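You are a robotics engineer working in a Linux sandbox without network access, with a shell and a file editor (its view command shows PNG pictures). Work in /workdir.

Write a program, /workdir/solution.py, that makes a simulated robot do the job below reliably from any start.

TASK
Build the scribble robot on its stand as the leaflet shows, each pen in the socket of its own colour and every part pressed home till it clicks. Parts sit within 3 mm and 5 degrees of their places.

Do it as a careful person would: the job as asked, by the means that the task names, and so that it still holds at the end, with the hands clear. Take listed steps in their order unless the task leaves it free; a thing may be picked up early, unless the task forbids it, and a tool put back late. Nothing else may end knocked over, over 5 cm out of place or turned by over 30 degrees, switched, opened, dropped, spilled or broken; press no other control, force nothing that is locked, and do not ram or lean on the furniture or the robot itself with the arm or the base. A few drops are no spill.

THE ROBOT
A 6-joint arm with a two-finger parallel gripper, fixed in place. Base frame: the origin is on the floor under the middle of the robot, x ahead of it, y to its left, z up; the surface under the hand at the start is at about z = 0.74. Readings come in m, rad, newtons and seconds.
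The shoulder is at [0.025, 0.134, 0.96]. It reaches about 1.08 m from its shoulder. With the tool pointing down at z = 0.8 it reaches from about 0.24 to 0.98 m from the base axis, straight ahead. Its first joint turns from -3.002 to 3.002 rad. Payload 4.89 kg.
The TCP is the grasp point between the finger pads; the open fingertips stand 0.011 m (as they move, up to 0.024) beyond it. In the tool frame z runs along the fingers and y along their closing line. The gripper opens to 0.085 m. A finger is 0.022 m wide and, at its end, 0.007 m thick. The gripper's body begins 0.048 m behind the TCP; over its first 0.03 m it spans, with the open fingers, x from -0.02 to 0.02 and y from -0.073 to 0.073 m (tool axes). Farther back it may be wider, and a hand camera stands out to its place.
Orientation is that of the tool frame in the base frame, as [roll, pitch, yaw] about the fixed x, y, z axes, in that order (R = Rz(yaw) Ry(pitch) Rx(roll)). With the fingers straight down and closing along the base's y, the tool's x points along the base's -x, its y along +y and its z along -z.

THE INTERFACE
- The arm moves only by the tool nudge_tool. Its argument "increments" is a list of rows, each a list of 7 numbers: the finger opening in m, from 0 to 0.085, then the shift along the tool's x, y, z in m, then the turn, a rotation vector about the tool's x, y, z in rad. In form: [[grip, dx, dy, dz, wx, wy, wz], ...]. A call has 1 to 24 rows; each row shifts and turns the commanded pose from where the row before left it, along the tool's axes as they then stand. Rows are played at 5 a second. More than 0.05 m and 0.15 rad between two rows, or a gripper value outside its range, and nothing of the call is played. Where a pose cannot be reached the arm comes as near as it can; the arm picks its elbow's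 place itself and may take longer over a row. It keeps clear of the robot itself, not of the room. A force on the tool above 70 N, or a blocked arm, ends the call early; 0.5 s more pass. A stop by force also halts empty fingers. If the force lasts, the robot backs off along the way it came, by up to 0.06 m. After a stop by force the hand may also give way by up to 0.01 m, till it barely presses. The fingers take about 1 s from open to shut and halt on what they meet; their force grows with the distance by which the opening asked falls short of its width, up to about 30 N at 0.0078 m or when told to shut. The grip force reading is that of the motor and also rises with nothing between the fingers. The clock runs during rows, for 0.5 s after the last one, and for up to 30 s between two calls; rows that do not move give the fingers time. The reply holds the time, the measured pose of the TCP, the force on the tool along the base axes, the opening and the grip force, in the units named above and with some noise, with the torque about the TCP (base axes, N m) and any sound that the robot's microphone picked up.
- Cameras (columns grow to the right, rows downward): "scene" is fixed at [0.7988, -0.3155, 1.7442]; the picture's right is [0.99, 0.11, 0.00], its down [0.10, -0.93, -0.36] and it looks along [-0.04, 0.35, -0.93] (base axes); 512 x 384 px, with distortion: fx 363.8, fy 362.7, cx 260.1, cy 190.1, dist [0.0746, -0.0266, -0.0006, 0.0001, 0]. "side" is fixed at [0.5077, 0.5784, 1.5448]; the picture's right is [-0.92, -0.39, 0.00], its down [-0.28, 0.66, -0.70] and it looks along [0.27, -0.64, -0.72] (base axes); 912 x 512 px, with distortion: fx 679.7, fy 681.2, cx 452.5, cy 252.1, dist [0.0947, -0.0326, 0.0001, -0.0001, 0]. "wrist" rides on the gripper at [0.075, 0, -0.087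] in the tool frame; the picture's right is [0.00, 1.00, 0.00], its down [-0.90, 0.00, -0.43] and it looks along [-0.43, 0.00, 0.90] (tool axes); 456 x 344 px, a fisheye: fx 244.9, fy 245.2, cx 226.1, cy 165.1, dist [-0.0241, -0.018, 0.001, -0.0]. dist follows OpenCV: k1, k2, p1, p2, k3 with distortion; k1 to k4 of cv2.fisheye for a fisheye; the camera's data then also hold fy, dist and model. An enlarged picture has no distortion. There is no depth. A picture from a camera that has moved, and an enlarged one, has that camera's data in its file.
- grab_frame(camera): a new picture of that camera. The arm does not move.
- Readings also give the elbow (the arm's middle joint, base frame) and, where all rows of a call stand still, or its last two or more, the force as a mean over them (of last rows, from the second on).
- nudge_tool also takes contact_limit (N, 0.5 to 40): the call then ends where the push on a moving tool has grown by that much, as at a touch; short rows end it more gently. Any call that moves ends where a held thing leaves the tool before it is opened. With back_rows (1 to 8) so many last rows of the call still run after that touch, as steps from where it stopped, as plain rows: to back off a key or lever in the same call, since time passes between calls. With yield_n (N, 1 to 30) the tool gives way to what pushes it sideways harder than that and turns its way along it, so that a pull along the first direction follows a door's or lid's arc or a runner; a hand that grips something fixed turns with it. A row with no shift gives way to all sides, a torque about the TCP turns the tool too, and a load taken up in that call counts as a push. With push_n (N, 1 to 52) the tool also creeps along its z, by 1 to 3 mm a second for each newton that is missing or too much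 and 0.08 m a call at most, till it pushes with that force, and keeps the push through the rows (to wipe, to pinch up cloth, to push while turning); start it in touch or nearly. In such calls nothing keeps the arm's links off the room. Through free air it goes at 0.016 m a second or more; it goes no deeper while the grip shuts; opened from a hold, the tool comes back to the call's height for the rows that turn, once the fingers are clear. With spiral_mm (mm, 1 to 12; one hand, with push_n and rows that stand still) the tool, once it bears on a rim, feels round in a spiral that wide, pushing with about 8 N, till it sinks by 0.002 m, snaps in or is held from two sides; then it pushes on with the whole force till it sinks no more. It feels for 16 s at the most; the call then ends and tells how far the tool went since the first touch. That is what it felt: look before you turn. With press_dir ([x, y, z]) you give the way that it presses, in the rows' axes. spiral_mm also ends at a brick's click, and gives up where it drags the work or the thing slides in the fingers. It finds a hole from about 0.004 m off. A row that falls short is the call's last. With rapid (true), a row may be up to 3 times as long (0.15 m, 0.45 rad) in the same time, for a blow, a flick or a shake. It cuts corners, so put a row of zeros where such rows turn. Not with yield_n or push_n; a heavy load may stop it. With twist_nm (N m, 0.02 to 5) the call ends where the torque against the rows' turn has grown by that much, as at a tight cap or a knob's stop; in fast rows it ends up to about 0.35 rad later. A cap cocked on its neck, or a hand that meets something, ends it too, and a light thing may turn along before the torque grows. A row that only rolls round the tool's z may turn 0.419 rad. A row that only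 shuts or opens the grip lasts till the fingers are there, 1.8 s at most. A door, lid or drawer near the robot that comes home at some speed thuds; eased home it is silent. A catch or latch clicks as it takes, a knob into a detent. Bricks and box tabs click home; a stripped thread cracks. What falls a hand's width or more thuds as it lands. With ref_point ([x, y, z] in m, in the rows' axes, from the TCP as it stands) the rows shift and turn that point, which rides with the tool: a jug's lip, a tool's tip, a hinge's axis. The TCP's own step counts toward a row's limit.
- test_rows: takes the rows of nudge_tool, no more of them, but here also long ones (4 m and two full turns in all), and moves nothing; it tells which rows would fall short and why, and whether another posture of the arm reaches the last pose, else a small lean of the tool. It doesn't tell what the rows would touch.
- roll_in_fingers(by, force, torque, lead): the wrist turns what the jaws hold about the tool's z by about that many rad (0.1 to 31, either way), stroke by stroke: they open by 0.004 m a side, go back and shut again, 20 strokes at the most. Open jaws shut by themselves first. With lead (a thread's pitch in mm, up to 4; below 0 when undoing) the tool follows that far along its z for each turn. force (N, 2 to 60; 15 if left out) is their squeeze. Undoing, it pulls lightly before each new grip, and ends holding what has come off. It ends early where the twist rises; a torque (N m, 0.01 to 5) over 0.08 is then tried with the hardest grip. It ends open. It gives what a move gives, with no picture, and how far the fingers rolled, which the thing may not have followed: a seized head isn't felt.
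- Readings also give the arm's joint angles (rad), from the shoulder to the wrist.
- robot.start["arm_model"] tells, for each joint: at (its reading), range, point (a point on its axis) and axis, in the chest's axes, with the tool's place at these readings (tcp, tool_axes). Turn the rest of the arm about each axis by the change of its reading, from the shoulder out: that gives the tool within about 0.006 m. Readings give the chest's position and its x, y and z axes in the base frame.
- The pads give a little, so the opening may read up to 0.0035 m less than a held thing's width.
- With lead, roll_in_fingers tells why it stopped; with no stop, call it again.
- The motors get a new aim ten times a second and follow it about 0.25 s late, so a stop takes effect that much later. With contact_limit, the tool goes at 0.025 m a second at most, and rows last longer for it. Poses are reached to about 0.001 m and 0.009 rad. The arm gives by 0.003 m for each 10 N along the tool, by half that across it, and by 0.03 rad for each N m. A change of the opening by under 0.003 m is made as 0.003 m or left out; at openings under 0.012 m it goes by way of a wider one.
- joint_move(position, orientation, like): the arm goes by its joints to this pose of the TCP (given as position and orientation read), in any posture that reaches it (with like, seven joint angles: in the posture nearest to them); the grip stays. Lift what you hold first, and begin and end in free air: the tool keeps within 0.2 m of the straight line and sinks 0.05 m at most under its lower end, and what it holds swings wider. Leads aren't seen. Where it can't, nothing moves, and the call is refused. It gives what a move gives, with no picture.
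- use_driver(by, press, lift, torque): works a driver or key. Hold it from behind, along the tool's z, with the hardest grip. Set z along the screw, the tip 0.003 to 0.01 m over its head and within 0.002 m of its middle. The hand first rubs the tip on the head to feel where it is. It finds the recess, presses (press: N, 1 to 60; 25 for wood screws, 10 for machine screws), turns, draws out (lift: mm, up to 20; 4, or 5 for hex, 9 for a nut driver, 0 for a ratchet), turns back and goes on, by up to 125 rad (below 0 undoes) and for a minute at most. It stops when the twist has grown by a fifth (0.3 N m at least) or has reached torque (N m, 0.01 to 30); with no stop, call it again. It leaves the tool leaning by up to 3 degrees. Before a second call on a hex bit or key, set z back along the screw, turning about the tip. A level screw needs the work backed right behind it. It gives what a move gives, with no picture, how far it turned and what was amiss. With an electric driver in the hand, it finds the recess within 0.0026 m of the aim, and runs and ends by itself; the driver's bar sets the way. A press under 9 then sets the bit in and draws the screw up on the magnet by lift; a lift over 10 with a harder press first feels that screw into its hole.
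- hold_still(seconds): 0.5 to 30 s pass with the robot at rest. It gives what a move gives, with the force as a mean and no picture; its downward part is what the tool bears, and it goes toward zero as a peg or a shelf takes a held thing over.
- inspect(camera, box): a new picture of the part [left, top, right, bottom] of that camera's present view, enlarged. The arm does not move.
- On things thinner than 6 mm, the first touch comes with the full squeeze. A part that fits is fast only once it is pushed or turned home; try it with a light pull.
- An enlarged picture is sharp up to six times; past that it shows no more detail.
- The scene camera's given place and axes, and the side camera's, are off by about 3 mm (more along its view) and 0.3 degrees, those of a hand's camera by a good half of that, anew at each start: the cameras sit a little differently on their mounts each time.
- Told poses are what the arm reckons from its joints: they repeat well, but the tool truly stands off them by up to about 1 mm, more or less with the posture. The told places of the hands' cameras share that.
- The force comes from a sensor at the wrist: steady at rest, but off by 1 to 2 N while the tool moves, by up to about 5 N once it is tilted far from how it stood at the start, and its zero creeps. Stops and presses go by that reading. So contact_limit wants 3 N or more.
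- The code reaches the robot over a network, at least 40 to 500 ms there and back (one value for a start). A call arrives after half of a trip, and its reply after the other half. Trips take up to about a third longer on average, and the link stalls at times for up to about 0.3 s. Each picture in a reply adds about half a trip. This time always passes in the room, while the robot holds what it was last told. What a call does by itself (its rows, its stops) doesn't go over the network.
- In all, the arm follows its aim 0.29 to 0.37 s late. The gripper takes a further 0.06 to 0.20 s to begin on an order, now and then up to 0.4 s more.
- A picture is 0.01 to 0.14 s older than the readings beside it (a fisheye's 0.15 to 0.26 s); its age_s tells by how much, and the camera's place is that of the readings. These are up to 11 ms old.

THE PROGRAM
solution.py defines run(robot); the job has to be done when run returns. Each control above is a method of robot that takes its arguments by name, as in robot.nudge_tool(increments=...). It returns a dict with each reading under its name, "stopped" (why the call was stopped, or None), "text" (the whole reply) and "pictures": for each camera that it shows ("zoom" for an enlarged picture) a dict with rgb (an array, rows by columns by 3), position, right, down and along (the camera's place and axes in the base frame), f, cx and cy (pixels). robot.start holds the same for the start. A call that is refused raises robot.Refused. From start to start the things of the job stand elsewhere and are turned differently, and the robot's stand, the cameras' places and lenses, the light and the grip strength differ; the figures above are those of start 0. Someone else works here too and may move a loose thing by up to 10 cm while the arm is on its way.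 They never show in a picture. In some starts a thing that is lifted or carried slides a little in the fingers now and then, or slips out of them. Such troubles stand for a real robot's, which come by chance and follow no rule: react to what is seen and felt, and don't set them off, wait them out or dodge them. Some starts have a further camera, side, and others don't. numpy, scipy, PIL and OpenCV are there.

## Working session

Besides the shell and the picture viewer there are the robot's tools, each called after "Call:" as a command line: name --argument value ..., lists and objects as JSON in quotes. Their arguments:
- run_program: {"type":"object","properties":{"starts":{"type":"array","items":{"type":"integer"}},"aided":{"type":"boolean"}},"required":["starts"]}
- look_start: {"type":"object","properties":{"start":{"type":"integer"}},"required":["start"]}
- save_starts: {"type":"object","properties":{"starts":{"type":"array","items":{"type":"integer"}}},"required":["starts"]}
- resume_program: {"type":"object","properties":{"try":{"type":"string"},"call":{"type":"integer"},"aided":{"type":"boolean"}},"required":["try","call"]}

Start 0 reads:
time_s: 0.0
position: [0.5356, 0.2614, 1.0842]
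orientation: [-3.141, 0.0, -3.141]
contact_force: [0.0, 0.0, 0.0]
moment: [0.0, 0.0, 0.0]
finger_gap: 0.0851
finger_force: 0.1
joint angles: [0.253, 0.089, 0.0, 1.627, 1.717, 1.571, 0.253]
elbow: [0.0951, 0.0159, 1.383]
chest position: [-0.0, 0.0002, 0.9599]
chest axes: [[1.0, 0.0, 0.0], [0.0, 1.0, 0.0], [0.0, 0.0, 1.0]]
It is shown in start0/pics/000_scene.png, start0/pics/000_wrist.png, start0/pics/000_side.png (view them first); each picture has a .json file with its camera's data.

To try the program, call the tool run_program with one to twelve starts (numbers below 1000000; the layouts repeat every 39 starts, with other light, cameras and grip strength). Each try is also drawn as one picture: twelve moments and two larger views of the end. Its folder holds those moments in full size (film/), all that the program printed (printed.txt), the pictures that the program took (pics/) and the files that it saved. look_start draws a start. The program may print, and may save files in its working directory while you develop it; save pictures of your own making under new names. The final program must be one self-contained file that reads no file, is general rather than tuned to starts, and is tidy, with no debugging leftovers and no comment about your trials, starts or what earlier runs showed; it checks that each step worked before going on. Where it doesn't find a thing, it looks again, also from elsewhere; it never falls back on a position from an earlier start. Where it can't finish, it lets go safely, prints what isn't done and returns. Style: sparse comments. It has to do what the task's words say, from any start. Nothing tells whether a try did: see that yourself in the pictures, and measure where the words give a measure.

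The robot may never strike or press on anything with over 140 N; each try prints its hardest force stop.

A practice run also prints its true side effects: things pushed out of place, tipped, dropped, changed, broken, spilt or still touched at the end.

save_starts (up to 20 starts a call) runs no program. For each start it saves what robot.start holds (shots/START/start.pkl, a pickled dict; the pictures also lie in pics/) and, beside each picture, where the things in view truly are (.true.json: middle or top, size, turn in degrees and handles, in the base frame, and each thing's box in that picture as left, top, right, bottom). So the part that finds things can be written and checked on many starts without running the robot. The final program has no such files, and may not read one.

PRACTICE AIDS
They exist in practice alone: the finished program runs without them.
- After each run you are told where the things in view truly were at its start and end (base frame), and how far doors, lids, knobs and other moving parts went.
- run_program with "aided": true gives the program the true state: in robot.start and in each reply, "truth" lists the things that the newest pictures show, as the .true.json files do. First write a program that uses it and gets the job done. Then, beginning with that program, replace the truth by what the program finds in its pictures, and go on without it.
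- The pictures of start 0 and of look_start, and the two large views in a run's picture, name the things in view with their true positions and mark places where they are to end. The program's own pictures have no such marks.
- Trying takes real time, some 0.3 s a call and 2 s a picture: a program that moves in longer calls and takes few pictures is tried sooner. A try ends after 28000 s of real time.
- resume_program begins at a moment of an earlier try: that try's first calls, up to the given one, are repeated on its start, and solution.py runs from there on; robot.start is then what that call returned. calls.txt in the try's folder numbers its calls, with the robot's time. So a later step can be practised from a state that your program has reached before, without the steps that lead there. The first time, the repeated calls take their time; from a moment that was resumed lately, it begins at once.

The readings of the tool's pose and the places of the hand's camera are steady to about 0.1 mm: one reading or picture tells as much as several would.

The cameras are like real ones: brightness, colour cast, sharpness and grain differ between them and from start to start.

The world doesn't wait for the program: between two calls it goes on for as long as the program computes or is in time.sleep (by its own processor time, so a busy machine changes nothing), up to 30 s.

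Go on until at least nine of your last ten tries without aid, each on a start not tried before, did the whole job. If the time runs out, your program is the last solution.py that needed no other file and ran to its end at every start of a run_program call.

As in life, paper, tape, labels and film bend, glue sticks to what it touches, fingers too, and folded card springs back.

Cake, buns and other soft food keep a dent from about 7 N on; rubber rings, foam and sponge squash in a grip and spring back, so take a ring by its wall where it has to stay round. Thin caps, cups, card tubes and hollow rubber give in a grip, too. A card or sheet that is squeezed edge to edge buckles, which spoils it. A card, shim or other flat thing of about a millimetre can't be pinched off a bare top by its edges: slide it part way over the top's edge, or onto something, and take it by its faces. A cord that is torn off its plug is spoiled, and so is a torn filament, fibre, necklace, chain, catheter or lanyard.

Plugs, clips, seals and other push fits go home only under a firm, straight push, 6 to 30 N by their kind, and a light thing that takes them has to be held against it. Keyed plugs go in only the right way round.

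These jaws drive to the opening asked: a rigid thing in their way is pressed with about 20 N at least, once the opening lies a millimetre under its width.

```bash
cd /workdir; ls -laR . | head -50; cat start0/pics/*.json; nproc; free -g; python3 -V; pip list 2>/dev/null
```

```text
.:
total 16
drwxr-xr-x  4 agent agent 4096 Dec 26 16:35 .
drwxr-xr-x 22 root  root  4096 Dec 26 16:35 ..
drwxr-xr-x  2 agent agent 4096 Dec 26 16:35 pics
drwxr-xr-x  3 agent agent 4096 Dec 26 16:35 start0

./pics:
total 8
drwxr-xr-x 2 agent agent 4096 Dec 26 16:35 .
drwxr-xr-x 4 agent agent 4096 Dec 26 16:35 ..

./start0:
total 12
drwxr-xr-x 3 agent agent 4096 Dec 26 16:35 .
drwxr-xr-x 4 agent agent 4096 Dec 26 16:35 ..
drwxr-xr-x 2 agent agent 4096 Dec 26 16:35 pics

./start0/pics:
total 1228
drwxr-xr-x 2 agent agent   4096 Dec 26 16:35 .
drwxr-xr-x 3 agent agent   4096 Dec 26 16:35 ..
-rw-r--r-- 1 agent agent    275 Jan  1  1970 000_scene.json
-rw-r--r-- 1 agent agent 305056 Jan  1  1970 000_scene.png
-rw-r--r-- 1 agent agent    278 Jan  1  1970 000_side.json
-rw-r--r-- 1 agent agent 663807 Jan  1  1970 000_side.png
-rw-r--r-- 1 agent agent    265 Jan  1  1970 000_wrist.json
-rw-r--r-- 1 agent agent 260383 Jan  1  1970 000_wrist.png
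{"position": [0.7988, -0.3155, 1.7442], "right": [0.9939, 0.1102, 0.0], "down": [0.103, -0.929, -0.3554], "along": [-0.0392, 0.3532, -0.9347], "f": 363.8, "cx": 260.1, "cy": 190.1, "fy": 362.7, "dist": [0.0746, -0.0266, -0.0006, 0.0001, 0], "model": "radial", "age_s": 0.016}{"position": [0.5077, 0.5784, 1.5448], "right": [-0.9194, -0.3933, 0.0], "down": [-0.2822, 0.6597, -0.6966], "along": [0.2739, -0.6405, -0.7175], "f": 679.7, "cx": 452.5, "cy": 252.1, "fy": 681.2, "dist": [0.0947, -0.0326, 0.0001, -0.0001, 0], "model": "radial", "age_s": 0.025}{"position": [0.4603, 0.2624, 1.1713], "right": [-0.0017, 1.0, 0.0], "down": [0.9024, 0.0015, 0.4309], "along": [0.4309, 0.0008, -0.9024], "f": 244.9, "cx": 226.1, "cy": 165.1, "fy": 245.2, "dist": [-0.0241, -0.018, 0.001, -0.0], "model": "fisheye", "age_s": 0.252}2
               total        used        free      shared  buff/cache   available
Mem:               3           0           3           0           0           3
Swap:              0           0           0
Python 3.13.15
```

View /workdir/start0/pics/000_scene.png

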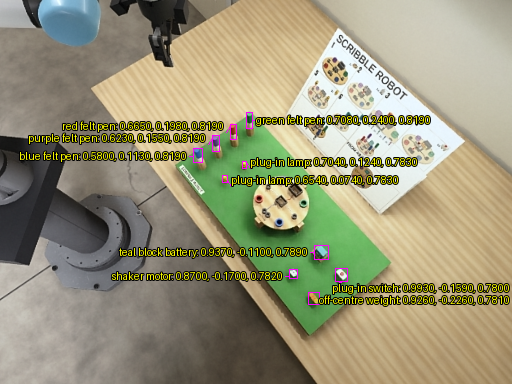

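View /workdir/start0/pics/000_wrist.png

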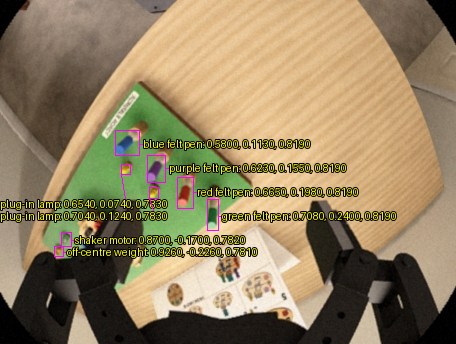

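View /workdir/start0/pics/000_side.png

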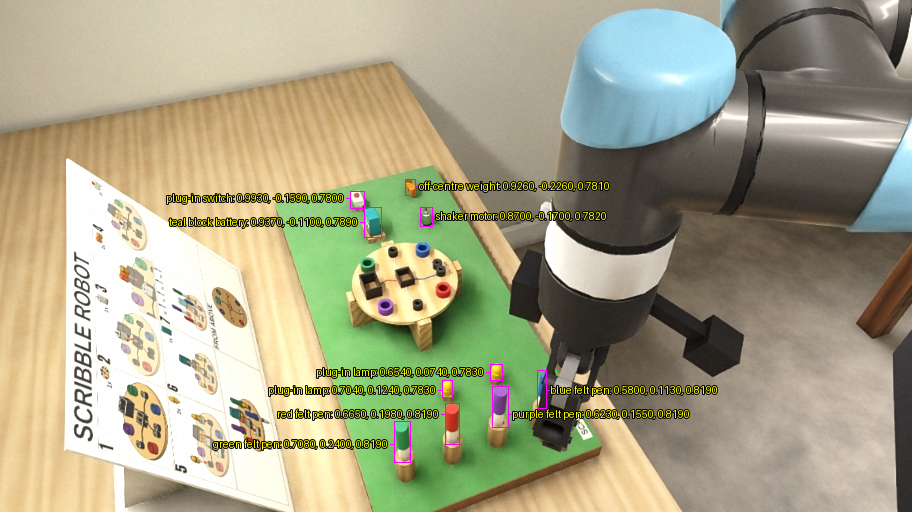

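Call:
save_starts --starts '[0,1,2,3,4,5,6,7,8,9,10,11,12,13,14,15,16,17,18,19]'

```text
shots/0: start.pkl, pics/000_scene.true.json, pics/000_wrist.true.json, pics/000_side.true.json
shots/1: start.pkl, pics/000_scene.true.json, pics/000_wrist.true.json, pics/000_side.true.json
shots/2: start.pkl, pics/000_scene.true.json, pics/000_wrist.true.json, pics/000_side.true.json
shots/3: start.pkl, pics/000_scene.true.json, pics/000_wrist.true.json, pics/000_side.true.json
shots/4: start.pkl, pics/000_scene.true.json, pics/000_wrist.true.json, pics/000_side.true.json
shots/5: start.pkl, pics/000_scene.true.json, pics/000_wrist.true.json, pics/000_side.true.json
shots/6: start.pkl, pics/000_scene.true.json, pics/000_wrist.true.json, pics/000_side.true.json
shots/7: start.pkl, pics/000_scene.true.json, pics/000_wrist.true.json, pics/000_side.true.json
shots/8: start.pkl, pics/000_scene.true.json, pics/000_wrist.true.json, pics/000_side.true.json
shots/9: start.pkl, pics/000_scene.true.json, pics/000_wrist.true.json, pics/000_side.true.json
shots/10: start.pkl, pics/000_scene.true.json, pics/000_wrist.true.json, pics/000_side.true.json
shots/11: start.pkl, pics/000_scene.true.json, pics/000_wrist.true.json, pics/000_side.true.json
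shots/12: start.pkl, pics/000_scene.true.json, pics/000_wrist.true.json, pics/000_side.true.json
shots/13: start.pkl, pics/000_scene.true.json, pics/000_wrist.true.json, pics/000_side.true.json
shots/14: start.pkl, pics/000_scene.true.json, pics/000_wrist.true.json, pics/000_side.true.json
shots/15: start.pkl, pics/000_scene.true.json, pics/000_wrist.true.json, pics/000_side.true.json
shots/16: start.pkl, pics/000_scene.true.json, pics/000_wrist.true.json, pics/000_side.true.json
shots/17: start.pkl, pics/000_scene.true.json, pics/000_wrist.true.json, pics/000_side.true.json
shots/18: start.pkl, pics/000_scene.true.json, pics/000_wrist.true.json, pics/000_side.true.json
shots/19: start.pkl, pics/000_scene.true.json, pics/000_wrist.true.json, pics/000_side.true.json
```

Call:
save_starts --starts '[20,21,22,23,24,25,26,27,28,29,30,31,32,33,34,35,36,37,38]'

```text
shots/20: start.pkl, pics/000_scene.true.json, pics/000_wrist.true.json, pics/000_side.true.json
shots/21: start.pkl, pics/000_scene.true.json, pics/000_wrist.true.json, pics/000_side.true.json
shots/22: start.pkl, pics/000_scene.true.json, pics/000_wrist.true.json, pics/000_side.true.json
shots/23: start.pkl, pics/000_scene.true.json, pics/000_wrist.true.json, pics/000_side.true.json
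shots/24: start.pkl, pics/000_scene.true.json, pics/000_wrist.true.json, pics/000_side.true.json
shots/25: start.pkl, pics/000_scene.true.json, pics/000_wrist.true.json, pics/000_side.true.json
shots/26: start.pkl, pics/000_scene.true.json, pics/000_wrist.true.json, pics/000_side.true.json
shots/27: start.pkl, pics/000_scene.true.json, pics/000_wrist.true.json, pics/000_side.true.json
shots/28: start.pkl, pics/000_scene.true.json, pics/000_wrist.true.json, pics/000_side.true.json
shots/29: start.pkl, pics/000_scene.true.json, pics/000_wrist.true.json, pics/000_side.true.json
shots/30: start.pkl, pics/000_scene.true.json, pics/000_wrist.true.json, pics/000_side.true.json
shots/31: start.pkl, pics/000_scene.true.json, pics/000_wrist.true.json, pics/000_side.true.json
shots/32: start.pkl, pics/000_scene.true.json, pics/000_wrist.true.json, pics/000_side.true.json
shots/33: start.pkl, pics/000_scene.true.json, pics/000_wrist.true.json, pics/000_side.true.json
shots/34: start.pkl, pics/000_scene.true.json, pics/000_wrist.true.json, pics/000_side.true.json
shots/35: start.pkl, pics/000_scene.true.json, pics/000_wrist.true.json, pics/000_side.true.json
shots/36: start.pkl, pics/000_scene.true.json, pics/000_wrist.true.json, pics/000_side.true.json
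shots/37: start.pkl, pics/000_scene.true.json, pics/000_wrist.true.json, pics/000_side.true.json
shots/38: start.pkl, pics/000_scene.true.json, pics/000_wrist.true.json, pics/000_side.true.json
```

```bash
cd /workdir; ls -R shots/0; cat shots/0/pics/000_scene.true.json; echo; python3 -c "
import pickle
d=pickle.load(open('shots/0/start.pkl','rb'))
for k,v in d.items():
    if k=='pictures':
        for c,p in v.items(): print(c,{a:(b if a!='rgb' else b.shape) for a,b in p.items()})
    else: print(k,v)
"; python3 -c "import cv2,scipy,numpy,PIL;print(cv2.__version__,scipy.__version__,numpy.__version__,PIL.__version__)"; python3 -c "import matplotlib"; python3 -c "import torch"; which gcc cc
```

```text
shots/0:
pics
start.pkl

shots/0/pics:
000_scene.json
000_scene.png
000_scene.true.json
000_side.json
000_side.png
000_side.true.json
000_wrist.json
000_wrist.png
000_wrist.true.json
{"time_s": 0.0, "things": [{"name": "red felt pen", "centre": [0.665, 0.198, 0.819], "size": [0.016, 0.016, 0.108], "yaw": -45.0, "tilt": 1, "foot_top_z": [0.765, 0.873], "box": [230, 124, 236, 139]}, {"name": "blue felt pen", "centre": [0.58, 0.113, 0.819], "size": [0.016, 0.016, 0.108], "yaw": -45.0, "tilt": 0, "foot_top_z": [0.765, 0.873], "box": [193, 148, 202, 162]}, {"name": "green felt pen", "centre": [0.708, 0.24, 0.819], "size": [0.016, 0.016, 0.108], "yaw": -45.0, "tilt": 1, "foot_top_z": [0.765, 0.873], "box": [246, 112, 252, 128]}, {"name": "purple felt pen", "centre": [0.623, 0.155, 0.819], "size": [0.016, 0.016, 0.108], "yaw": -45.0, "tilt": 0, "foot_top_z": [0.765, 0.873], "box": [212, 135, 219, 151]}, {"name": "shaker motor", "centre": [0.87, -0.17, 0.782], "size": [0.02, 0.015, 0.034], "yaw": -45.0, "tilt": 0, "foot_top_z": [0.765, 0.799], "box": [289, 269, 297, 278]}, {"name":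 "off-centre weight", "centre": [0.926, -0.226, 0.781], "size": [0.03, 0.013, 0.012], "yaw": -45.0, "tilt": 0, "foot_top_z": [0.775, 0.787], "box": [308, 292, 319, 304]}, {"name": "teal block battery", "centre": [0.937, -0.11, 0.789], "size": [0.026, 0.017, 0.048], "yaw": -45.0, "tilt": 0, "foot_top_z": [0.765, 0.813], "box": [314, 245, 328, 259]}, {"name": "plug-in switch", "centre": [0.993, -0.159, 0.78], "size": [0.026, 0.016, 0.027], "yaw": -45.0, "tilt": 0, "foot_top_z": [0.766, 0.793], "box": [335, 268, 347, 281]}, {"name": "plug-in lamp", "centre": [0.654, 0.074, 0.783], "size": [0.014, 0.014, 0.032], "yaw": -45.0, "tilt": 0, "foot_top_z": [0.766, 0.799], "box": [222, 175, 227, 182]}, {"name": "plug-in lamp", "centre": [0.704, 0.124, 0.783], "size": [0.014, 0.014, 0.032], "yaw": -45.0, "tilt": 0, "foot_top_z": [0.766, 0.799], "box": [242, 161, 246, 168]}]}
stopped None
text time_s: 0.0
position: [0.5356, 0.2614, 1.0842]
orientation: [-3.141, 0.0, -3.141]
contact_force: [0.0, 0.0, 0.0]
moment: [0.0, 0.0, 0.0]
finger_gap: 0.0851
finger_force: 0.1
joint angles: [0.253, 0.089, 0.0, 1.627, 1.717, 1.571, 0.253]
elbow: [0.0951, 0.0159, 1.383]
chest position: [-0.0, 0.0002, 0.9599]
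chest axes: [[1.0, 0.0, 0.0], [0.0, 1.0, 0.0], [0.0, 0.0, 1.0]]
time_s 0.0
position [0.5356, 0.2614, 1.0842]
orientation [-3.141, 0.0, -3.141]
contact_force [0.0, 0.0, 0.0]
moment [0.0, 0.0, 0.0]
finger_gap 0.0851
finger_force 0.1
joint angles [0.253, 0.089, 0.0, 1.627, 1.717, 1.571, 0.253]
elbow [0.0951, 0.0159, 1.383]
chest position [-0.0, 0.0002, 0.9599]
chest axes [[1.0, 0.0, 0.0], [0.0, 1.0, 0.0], [0.0, 0.0, 1.0]]
scene {'position': array([ 0.7988, -0.3155,  1.7442]), 'right': array([0.9939, 0.1102, 0.    ]), 'down': array([ 0.103 , -0.929 , -0.3554]), 'along': array([-0.0392,  0.3532, -0.9347]), 'f': 363.8, 'cx': 260.1, 'cy': 190.1, 'fy': 362.7, 'dist': array([ 0.0746, -0.0266, -0.0006,  0.0001,  0.    ]), 'model': 'radial', 'age_s': 0.016, 'rgb': (384, 512, 3)}
wrist {'position': array([0.4603, 0.2624, 1.1713]), 'right': array([-0.0017,  1.    ,  0.    ]), 'down': array([0.9024, 0.0015, 0.4309]), 'along': array([ 4.309e-01,  8.000e-04, -9.024e-01]), 'f': 244.9, 'cx': 226.1, 'cy': 165.1, 'fy': 245.2, 'dist': array([-0.0241, -0.018 ,  0.001 , -0.    ]), 'model': 'fisheye', 'age_s': 0.252, 'rgb': (344, 456, 3)}
side {'position': array([0.5077, 0.5784, 1.5448]), 'right': array([-0.9194, -0.3933,  0.    ]), 'down': array([-0.2822,  0.6597, -0.6966]), 'along': array([ 0.2739, -0.6405, -0.7175]), 'f': 679.7, 'cx': 452.5, 'cy': 252.1, 'fy': 681.2, 'dist': array([ 0.0947, -0.0326,  0.0001, -0.0001,  0.    ]), 'model': 'radial', 'age_s': 0.025, 'rgb': (512, 912, 3)}
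arm_model {'at': [0.25325, 0.08954, 0.0, 1.62717, 1.71705, 1.57115, 0.25237], 'range': [[-2.96706, 2.96706], [-1.65806, 1.95477], [0.0, 0.0], [0.03491, 2.86234], [-1.15192, 4.76475], [-2.96706, 2.96706], [-3.05433, 3.05433]], 'point': [[0.06, 0.0, 0.0], [0.0254, 0.1336, 0.0], [0.0254, 0.1336, 0.0], [0.095, 0.0163, 0.4233], [0.4705, 0.1134, 0.3663], [0.4387, 0.2364, 0.3663], [0.5355, 0.2614, 0.2663]], 'axis': [[0.0, 0.0, 1.0], [-0.2505, 0.9681, 0.0], [0.0, 0.0, 0.0], [-0.2505, 0.9681, 0.0], [0.2505, -0.9681, 0.0], [-0.9681, -0.2505, -0.0004], [0.0005, -0.0002, -1.0]], 'slides': [False, False, False, False, False, False, False], 'tcp': [0.5356, 0.2614, 0.1243], 'tool_axes': [[-1.0, -0.0008, -0.0005], [-0.0008, 1.0, -0.0002], [0.0005, -0.0002, -1.0]]}
4.12.0 1.16.1 2.3.5 12.3.0Traceback (most recent call last):
  File "<string>", line 1, in <module>
    import matplotlib
ModuleNotFoundError: No module named 'matplotlib'
Traceback (most recent call last):
  File "<string>", line 1, in <module>
    import torch
ModuleNotFoundError: No module named 'torch'
which: no gcc in (/usr/local/sbin:/usr/local/bin:/usr/sbin:/usr/bin:/sbin:/bin)
which: no cc in (/usr/local/sbin:/usr/local/bin:/usr/sbin:/usr/bin:/sbin:/bin)
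```

```bash
cd /workdir; cat > mont.py <<'E'
import sys,cv2,numpy as np
def mont(ims,cols,labels=None):
    h=max(i.shape[0] for i in ims);w=max(i.shape[1] for i in ims)
    rows=(len(ims)+cols-1)//cols
    o=np.zeros((rows*h,cols*w,3),np.uint8)
    for k,i in enumerate(ims):
        y,x=k//cols*h,k%cols*w
        o[y:y+i.shape[0],x:x+i.shape[1]]=i
        if labels: cv2.putText(o,str(labels[k]),(x+4,y+16),0,0.55,(0,0,255),2)
    return o
if __name__=='__main__':
    out,cols,sc=sys.argv[1],int(sys.argv[2]),float(sys.argv[3])
    fs=sys.argv[4:]
    ims=[cv2.resize(cv2.imread(f),None,fx=sc,fy=sc,interpolation=cv2.INTER_AREA if sc<1 else cv2.INTER_CUBIC) for f in fs]
    cv2.imwrite(out,mont(ims,cols,[f.replace('pics/','').replace('shots/','')[-22:-4] for f in fs]))
E
mkdir -p v; python3 mont.py v/a.png 4 1 $(for i in 0 1 2 3 4 5 6 7 8 9 10 11; do echo shots/$i/pics/000_scene.png; done)
python3 -c "
import json,pickle
for s in range(39):
    t=json.load(open(f'shots/{s}/pics/000_scene.true.json'))['things']
    d=pickle.load(open(f'shots/{s}/start.pkl','rb'))
    print(s,d['position'],d['chest position'],d['pictures']['scene']['position'],d['pictures']['scene']['rgb'].shape,d['pictures']['wrist']['rgb'].shape,d['pictures']['wrist']['f'],list(d['pictures']),len(t),t[0]['yaw'],t[0]['foot_top_z'],sorted(x['name'].split()[0] for x in t))
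"
```

```text
0 [0.5356, 0.2614, 1.0842] [-0.0, 0.0002, 0.9599] [ 0.7988 -0.3155  1.7442] (384, 512, 3) (344, 456, 3) 244.9 ['scene', 'wrist', 'side'] 10 -45.0 [0.765, 0.873] ['blue', 'green', 'off-centre', 'plug-in', 'plug-in', 'plug-in', 'purple', 'red', 'shaker', 'teal']
1 [0.5868, -0.0406, 1.0836] [0.0001, -0.0001, 0.9601] [0.4842 0.0257 1.7844] (384, 512, 3) (344, 456, 3) 244.9 ['scene', 'wrist', 'side'] 12 -45.0 [0.765, 0.873] ['blue', 'green', 'off-centre', 'plug-in', 'plug-in', 'plug-in', 'purple', 'red', 'round', 'scribble', 'shaker', 'teal']
2 [0.4712, -0.3406, 1.0704] [-0.0001, -0.0, 0.9598] [ 0.7726 -0.1418  1.8217] (384, 512, 3) (344, 456, 3) 244.9 ['scene', 'wrist', 'side'] 10 -45.0 [0.765, 0.873] ['blue', 'green', 'off-centre', 'plug-in', 'plug-in', 'plug-in', 'purple', 'red', 'shaker', 'teal']
3 [0.634, 0.0326, 1.0577] [-0.0001, 0.0, 0.9598] [ 0.8593 -0.3849  1.7369] (384, 512, 3) (344, 456, 3) 244.9 ['scene', 'wrist', 'side'] 12 -45.0 [0.765, 0.873] ['blue', 'green', 'off-centre', 'plug-in', 'plug-in', 'plug-in', 'purple', 'red', 'round', 'scribble', 'shaker', 'teal']
4 [0.3529, 0.3547, 1.1486] [0.0001, -0.0, 0.9599] [ 0.3138 -0.1319  1.8176] (384, 512, 3) (344, 456, 3) 244.9 ['scene', 'wrist', 'side'] 10 -45.0 [0.765, 0.873] ['blue', 'green', 'off-centre', 'plug-in', 'plug-in', 'plug-in', 'purple', 'red', 'shaker', 'teal']
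5 [0.3558, -0.3116, 1.149] [0.0, -0.0, 0.96] [ 0.6547 -0.385   1.844 ] (384, 512, 3) (344, 456, 3) 244.9 ['scene', 'wrist', 'side'] 10 -45.0 [0.765, 0.873] ['blue', 'green', 'off-centre', 'plug-in', 'plug-in', 'plug-in', 'purple', 'red', 'shaker', 'teal']
6 [0.5279, -0.2029, 1.139] [0.0001, 0.0, 0.9601] [ 0.661  -0.1564  1.8098] (384, 512, 3) (344, 456, 3) 244.9 ['scene', 'wrist', 'side'] 10 -45.0 [0.765, 0.873] ['blue', 'green', 'off-centre', 'plug-in', 'plug-in', 'plug-in', 'purple', 'red', 'shaker', 'teal']
7 [0.5251, 0.196, 1.1032] [-0.0001, -0.0, 0.9601] [ 0.9096 -0.2081  1.7506] (384, 512, 3) (344, 456, 3) 244.9 ['scene', 'wrist', 'side'] 11 -45.0 [0.765, 0.873] ['blue', 'green', 'off-centre', 'plug-in', 'plug-in', 'plug-in', 'purple', 'red', 'round', 'shaker', 'teal']
8 [0.5209, 0.0062, 1.1497] [-0.0001, 0.0002, 0.96] [ 0.4388 -0.2981  1.7682] (384, 512, 3) (344, 456, 3) 244.9 ['scene', 'wrist', 'side'] 11 -45.0 [0.765, 0.873] ['blue', 'green', 'off-centre', 'plug-in', 'plug-in', 'plug-in', 'purple', 'red', 'round', 'shaker', 'teal']
9 [0.4995, 0.3052, 1.096] [-0.0002, -0.0, 0.9601] [ 0.5329 -0.1835  1.7731] (384, 512, 3) (344, 456, 3) 244.9 ['scene', 'wrist', 'side'] 11 -45.0 [0.765, 0.873] ['blue', 'green', 'off-centre', 'plug-in', 'plug-in', 'plug-in', 'purple', 'red', 'round', 'shaker', 'teal']
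10 [0.5461, -0.1063, 1.1516] [0.0001, -0.0, 0.9601] [ 0.7176 -0.2949  1.7834] (384, 512, 3) (344, 456, 3) 244.9 ['scene', 'wrist', 'side'] 11 -45.0 [0.765, 0.873] ['blue', 'green', 'off-centre', 'plug-in', 'plug-in', 'plug-in', 'purple', 'red', 'round', 'shaker', 'teal']
11 [0.4598, -0.4298, 1.1304] [0.0, -0.0, 0.9599] [ 0.5435 -0.4794  1.8363] (384, 512, 3) (344, 456, 3) 244.9 ['scene', 'wrist', 'side'] 10 -45.0 [0.765, 0.873] ['blue', 'green', 'off-centre', 'plug-in', 'plug-in', 'plug-in', 'purple', 'red', 'shaker', 'teal']
12 [0.5528, 0.0946, 1.1571] [-0.0001, 0.0, 0.9601] [ 0.5889 -0.3325  1.7812] (384, 512, 3) (344, 456, 3) 244.9 ['scene', 'wrist', 'side'] 10 -45.0 [0.765, 0.873] ['blue', 'green', 'off-centre', 'plug-in', 'plug-in', 'plug-in', 'purple', 'red', 'shaker', 'teal']
13 [0.4169, -0.2006, 1.134] [-0.0001, 0.0, 0.9598] [ 0.4737 -0.1248  1.7377] (384, 512, 3) (344, 456, 3) 244.9 ['scene', 'wrist', 'side'] 10 -45.0 [0.765, 0.873] ['blue', 'green', 'off-centre', 'plug-in', 'plug-in', 'plug-in', 'purple', 'red', 'shaker', 'teal']
14 [0.5404, 0.1469, 1.0828] [0.0, -0.0001, 0.9599] [ 0.668  -0.1239  1.8704] (384, 512, 3) (344, 456, 3) 244.9 ['scene', 'wrist', 'side'] 10 -45.0 [0.765, 0.873] ['blue', 'green', 'off-centre', 'plug-in', 'plug-in', 'plug-in', 'purple', 'red', 'shaker', 'teal']
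15 [0.5217, 0.2042, 1.0711] [0.0, 0.0001, 0.9599] [ 0.5836 -0.0271  1.7982] (384, 512, 3) (344, 456, 3) 244.9 ['scene', 'wrist', 'side'] 11 -45.0 [0.765, 0.873] ['blue', 'green', 'off-centre', 'plug-in', 'plug-in', 'plug-in', 'purple', 'red', 'round', 'shaker', 'teal']
16 [0.6171, -0.096, 1.1395] [0.0001, -0.0, 0.96] [0.6869 0.1166 1.8009] (384, 512, 3) (344, 456, 3) 244.9 ['scene', 'wrist', 'side'] 12 -45.0 [0.765, 0.873] ['blue', 'green', 'off-centre', 'plug-in', 'plug-in', 'plug-in', 'purple', 'red', 'round', 'scribble', 'shaker', 'teal']
17 [0.5341, 0.3036, 1.1506] [0.0001, 0.0, 0.9599] [ 0.3807 -0.1161  1.8085] (384, 512, 3) (344, 456, 3) 244.9 ['scene', 'wrist', 'side'] 10 -45.0 [0.765, 0.873] ['blue', 'green', 'off-centre', 'plug-in', 'plug-in', 'plug-in', 'purple', 'red', 'shaker', 'teal']
18 [0.3745, 0.3641, 1.095] [0.0, -0.0001, 0.9601] [ 0.5902 -0.1931  1.8506] (384, 512, 3) (344, 456, 3) 244.9 ['scene', 'wrist', 'side'] 10 -45.0 [0.765, 0.873] ['blue', 'green', 'off-centre', 'plug-in', 'plug-in', 'plug-in', 'purple', 'red', 'shaker', 'teal']
19 [0.4338, -0.377, 1.1368] [-0.0001, -0.0, 0.96] [ 0.5113 -0.1657  1.8348] (384, 512, 3) (344, 456, 3) 244.9 ['scene', 'wrist', 'side'] 10 -45.0 [0.765, 0.873] ['blue', 'green', 'off-centre', 'plug-in', 'plug-in', 'plug-in', 'purple', 'red', 'shaker', 'teal']
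20 [0.3414, 0.3004, 1.1021] [0.0, 0.0002, 0.9601] [ 0.5114 -0.1512  1.8067] (384, 512, 3) (344, 456, 3) 244.9 ['scene', 'wrist', 'side'] 10 -45.0 [0.765, 0.873] ['blue', 'green', 'off-centre', 'plug-in', 'plug-in', 'plug-in', 'purple', 'red', 'shaker', 'teal']
21 [0.4689, -0.2394, 1.1211] [0.0002, 0.0001, 0.96] [ 0.6397 -0.2704  1.8043] (384, 512, 3) (344, 456, 3) 244.9 ['scene', 'wrist', 'side'] 10 -45.0 [0.765, 0.873] ['blue', 'green', 'off-centre', 'plug-in', 'plug-in', 'plug-in', 'purple', 'red', 'shaker', 'teal']
22 [0.3775, -0.2768, 1.0582] [0.0001, -0.0001, 0.9602] [ 0.6306 -0.1574  1.8653] (384, 512, 3) (344, 456, 3) 244.9 ['scene', 'wrist', 'side'] 10 -45.0 [0.765, 0.873] ['blue', 'green', 'off-centre', 'plug-in', 'plug-in', 'plug-in', 'purple', 'red', 'shaker', 'teal']
23 [0.605, -0.2271, 1.1238] [-0.0001, -0.0, 0.9602] [ 0.71   -0.2264  1.7866] (384, 512, 3) (344, 456, 3) 244.9 ['scene', 'wrist', 'side'] 12 -45.0 [0.765, 0.873] ['blue', 'green', 'off-centre', 'plug-in', 'plug-in', 'plug-in', 'purple', 'red', 'round', 'scribble', 'shaker', 'teal']
24 [0.5324, 0.1761, 1.105] [0.0, 0.0001, 0.9599] [ 0.4521 -0.3006  1.7597] (384, 512, 3) (344, 456, 3) 244.9 ['scene', 'wrist', 'side'] 12 -45.0 [0.765, 0.873] ['blue', 'green', 'off-centre', 'plug-in', 'plug-in', 'plug-in', 'purple', 'red', 'round', 'scribble', 'shaker', 'teal']
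25 [0.6115, -0.1396, 1.1118] [-0.0, -0.0001, 0.9601] [ 0.8024 -0.2709  1.7579] (384, 512, 3) (344, 456, 3) 244.9 ['scene', 'wrist', 'side'] 12 -45.0 [0.765, 0.873] ['blue', 'green', 'off-centre', 'plug-in', 'plug-in', 'plug-in', 'purple', 'red', 'round', 'scribble', 'shaker', 'teal']
26 [0.3962, -0.3352, 1.0673] [-0.0002, -0.0001, 0.9599] [ 0.3909 -0.0553  1.7774] (384, 512, 3) (344, 456, 3) 244.9 ['scene', 'wrist', 'side'] 10 -45.0 [0.765, 0.873] ['blue', 'green', 'off-centre', 'plug-in', 'plug-in', 'plug-in', 'purple', 'red', 'shaker', 'teal']
27 [0.5595, 0.3182, 1.0943] [0.0001, 0.0001, 0.9601] [ 0.4672 -0.2292  1.7601] (384, 512, 3) (344, 456, 3) 244.9 ['scene', 'wrist', 'side'] 11 -45.0 [0.765, 0.873] ['blue', 'green', 'off-centre', 'plug-in', 'plug-in', 'plug-in', 'purple', 'red', 'scribble', 'shaker', 'teal']
28 [0.527, 0.1898, 1.117] [-0.0001, -0.0, 0.96] [ 0.5414 -0.1757  2.1436] (384, 512, 3) (344, 456, 3) 244.9 ['scene', 'wrist', 'side'] 10 -45.0 [0.765, 0.873] ['blue', 'green', 'off-centre', 'plug-in', 'plug-in', 'plug-in', 'purple', 'red', 'shaker', 'teal']
29 [0.5654, 0.1247, 1.1286] [-0.0001, -0.0, 0.96] [ 0.4898 -0.3796  1.7954] (384, 512, 3) (344, 456, 3) 244.9 ['scene', 'wrist', 'side'] 11 -45.0 [0.765, 0.873] ['blue', 'green', 'off-centre', 'plug-in', 'plug-in', 'plug-in', 'purple', 'red', 'round', 'shaker', 'teal']
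30 [0.4817, 0.2871, 1.1397] [-0.0002, -0.0001, 0.9601] [ 0.4139 -0.2648  1.7836] (384, 512, 3) (344, 456, 3) 244.9 ['scene', 'wrist', 'side'] 10 -45.0 [0.765, 0.873] ['blue', 'green', 'off-centre', 'plug-in', 'plug-in', 'plug-in', 'purple', 'red', 'shaker', 'teal']
31 [0.5428, -0.0466, 1.1144] [-0.0, -0.0, 0.96] [ 0.4    -0.5     1.3416] (384, 512, 3) (344, 456, 3) 244.9 ['scene', 'wrist', 'side'] 12 -45.0 [0.765, 0.873] ['blue', 'green', 'off-centre', 'plug-in', 'plug-in', 'plug-in', 'purple', 'red', 'round', 'scribble', 'shaker', 'teal']
32 [0.5618, 0.0505, 1.0601] [-0.0, 0.0002, 0.96] [ 0.8449 -0.0546  1.8518] (384, 512, 3) (344, 456, 3) 244.9 ['scene', 'wrist', 'side'] 12 -45.0 [0.765, 0.873] ['blue', 'green', 'off-centre', 'plug-in', 'plug-in', 'plug-in', 'purple', 'red', 'round', 'scribble', 'shaker', 'teal']
33 [0.4959, -0.2617, 1.163] [0.0, -0.0, 0.9599] [ 0.6344 -0.3427  1.7557] (384, 512, 3) (344, 456, 3) 244.9 ['scene', 'wrist', 'side'] 10 -45.0 [0.765, 0.873] ['blue', 'green', 'off-centre', 'plug-in', 'plug-in', 'plug-in', 'purple', 'red', 'shaker', 'teal']
34 [0.4772, 0.3832, 1.0772] [0.0001, -0.0001, 0.9601] [0.6292 0.1141 1.8235] (384, 512, 3) (344, 456, 3) 244.9 ['scene', 'wrist', 'side'] 10 -45.0 [0.765, 0.873] ['blue', 'green', 'off-centre', 'plug-in', 'plug-in', 'plug-in', 'purple', 'red', 'shaker', 'teal']
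35 [0.4427, -0.282, 1.1317] [0.0001, -0.0, 0.96] [ 0.622  -0.3527  1.82  ] (384, 512, 3) (344, 456, 3) 244.9 ['scene', 'wrist', 'side'] 10 -45.0 [0.765, 0.873] ['blue', 'green', 'off-centre', 'plug-in', 'plug-in', 'plug-in', 'purple', 'red', 'shaker', 'teal']
36 [0.638, -0.0713, 1.0824] [-0.0, 0.0001, 0.9599] [ 0.7457 -0.0224  2.187 ] (384, 512, 3) (344, 456, 3) 244.9 ['scene', 'wrist', 'side'] 13 -45.0 [0.765, 0.873] ['blue', 'green', 'off-centre', 'plug-in', 'plug-in', 'plug-in', 'purple', 'red', 'round', 'scribble', 'scribble', 'shaker', 'teal']
37 [0.4423, 0.2021, 1.1077] [-0.0, -0.0002, 0.9602] [ 0.4807 -0.0251  1.7859] (384, 512, 3) (344, 456, 3) 244.9 ['scene', 'wrist', 'side'] 10 -45.0 [0.765, 0.873] ['blue', 'green', 'off-centre', 'plug-in', 'plug-in', 'plug-in', 'purple', 'red', 'shaker', 'teal']
38 [0.4953, -0.2725, 1.0785] [-0.0, -0.0, 0.9599] [ 0.4252 -0.065   1.7562] (384, 512, 3) (344, 456, 3) 244.9 ['scene', 'wrist', 'side'] 10 -45.0 [0.765, 0.873] ['blue', 'green', 'off-centre', 'plug-in', 'plug-in', 'plug-in', 'purple', 'red', 'shaker', 'teal']
```

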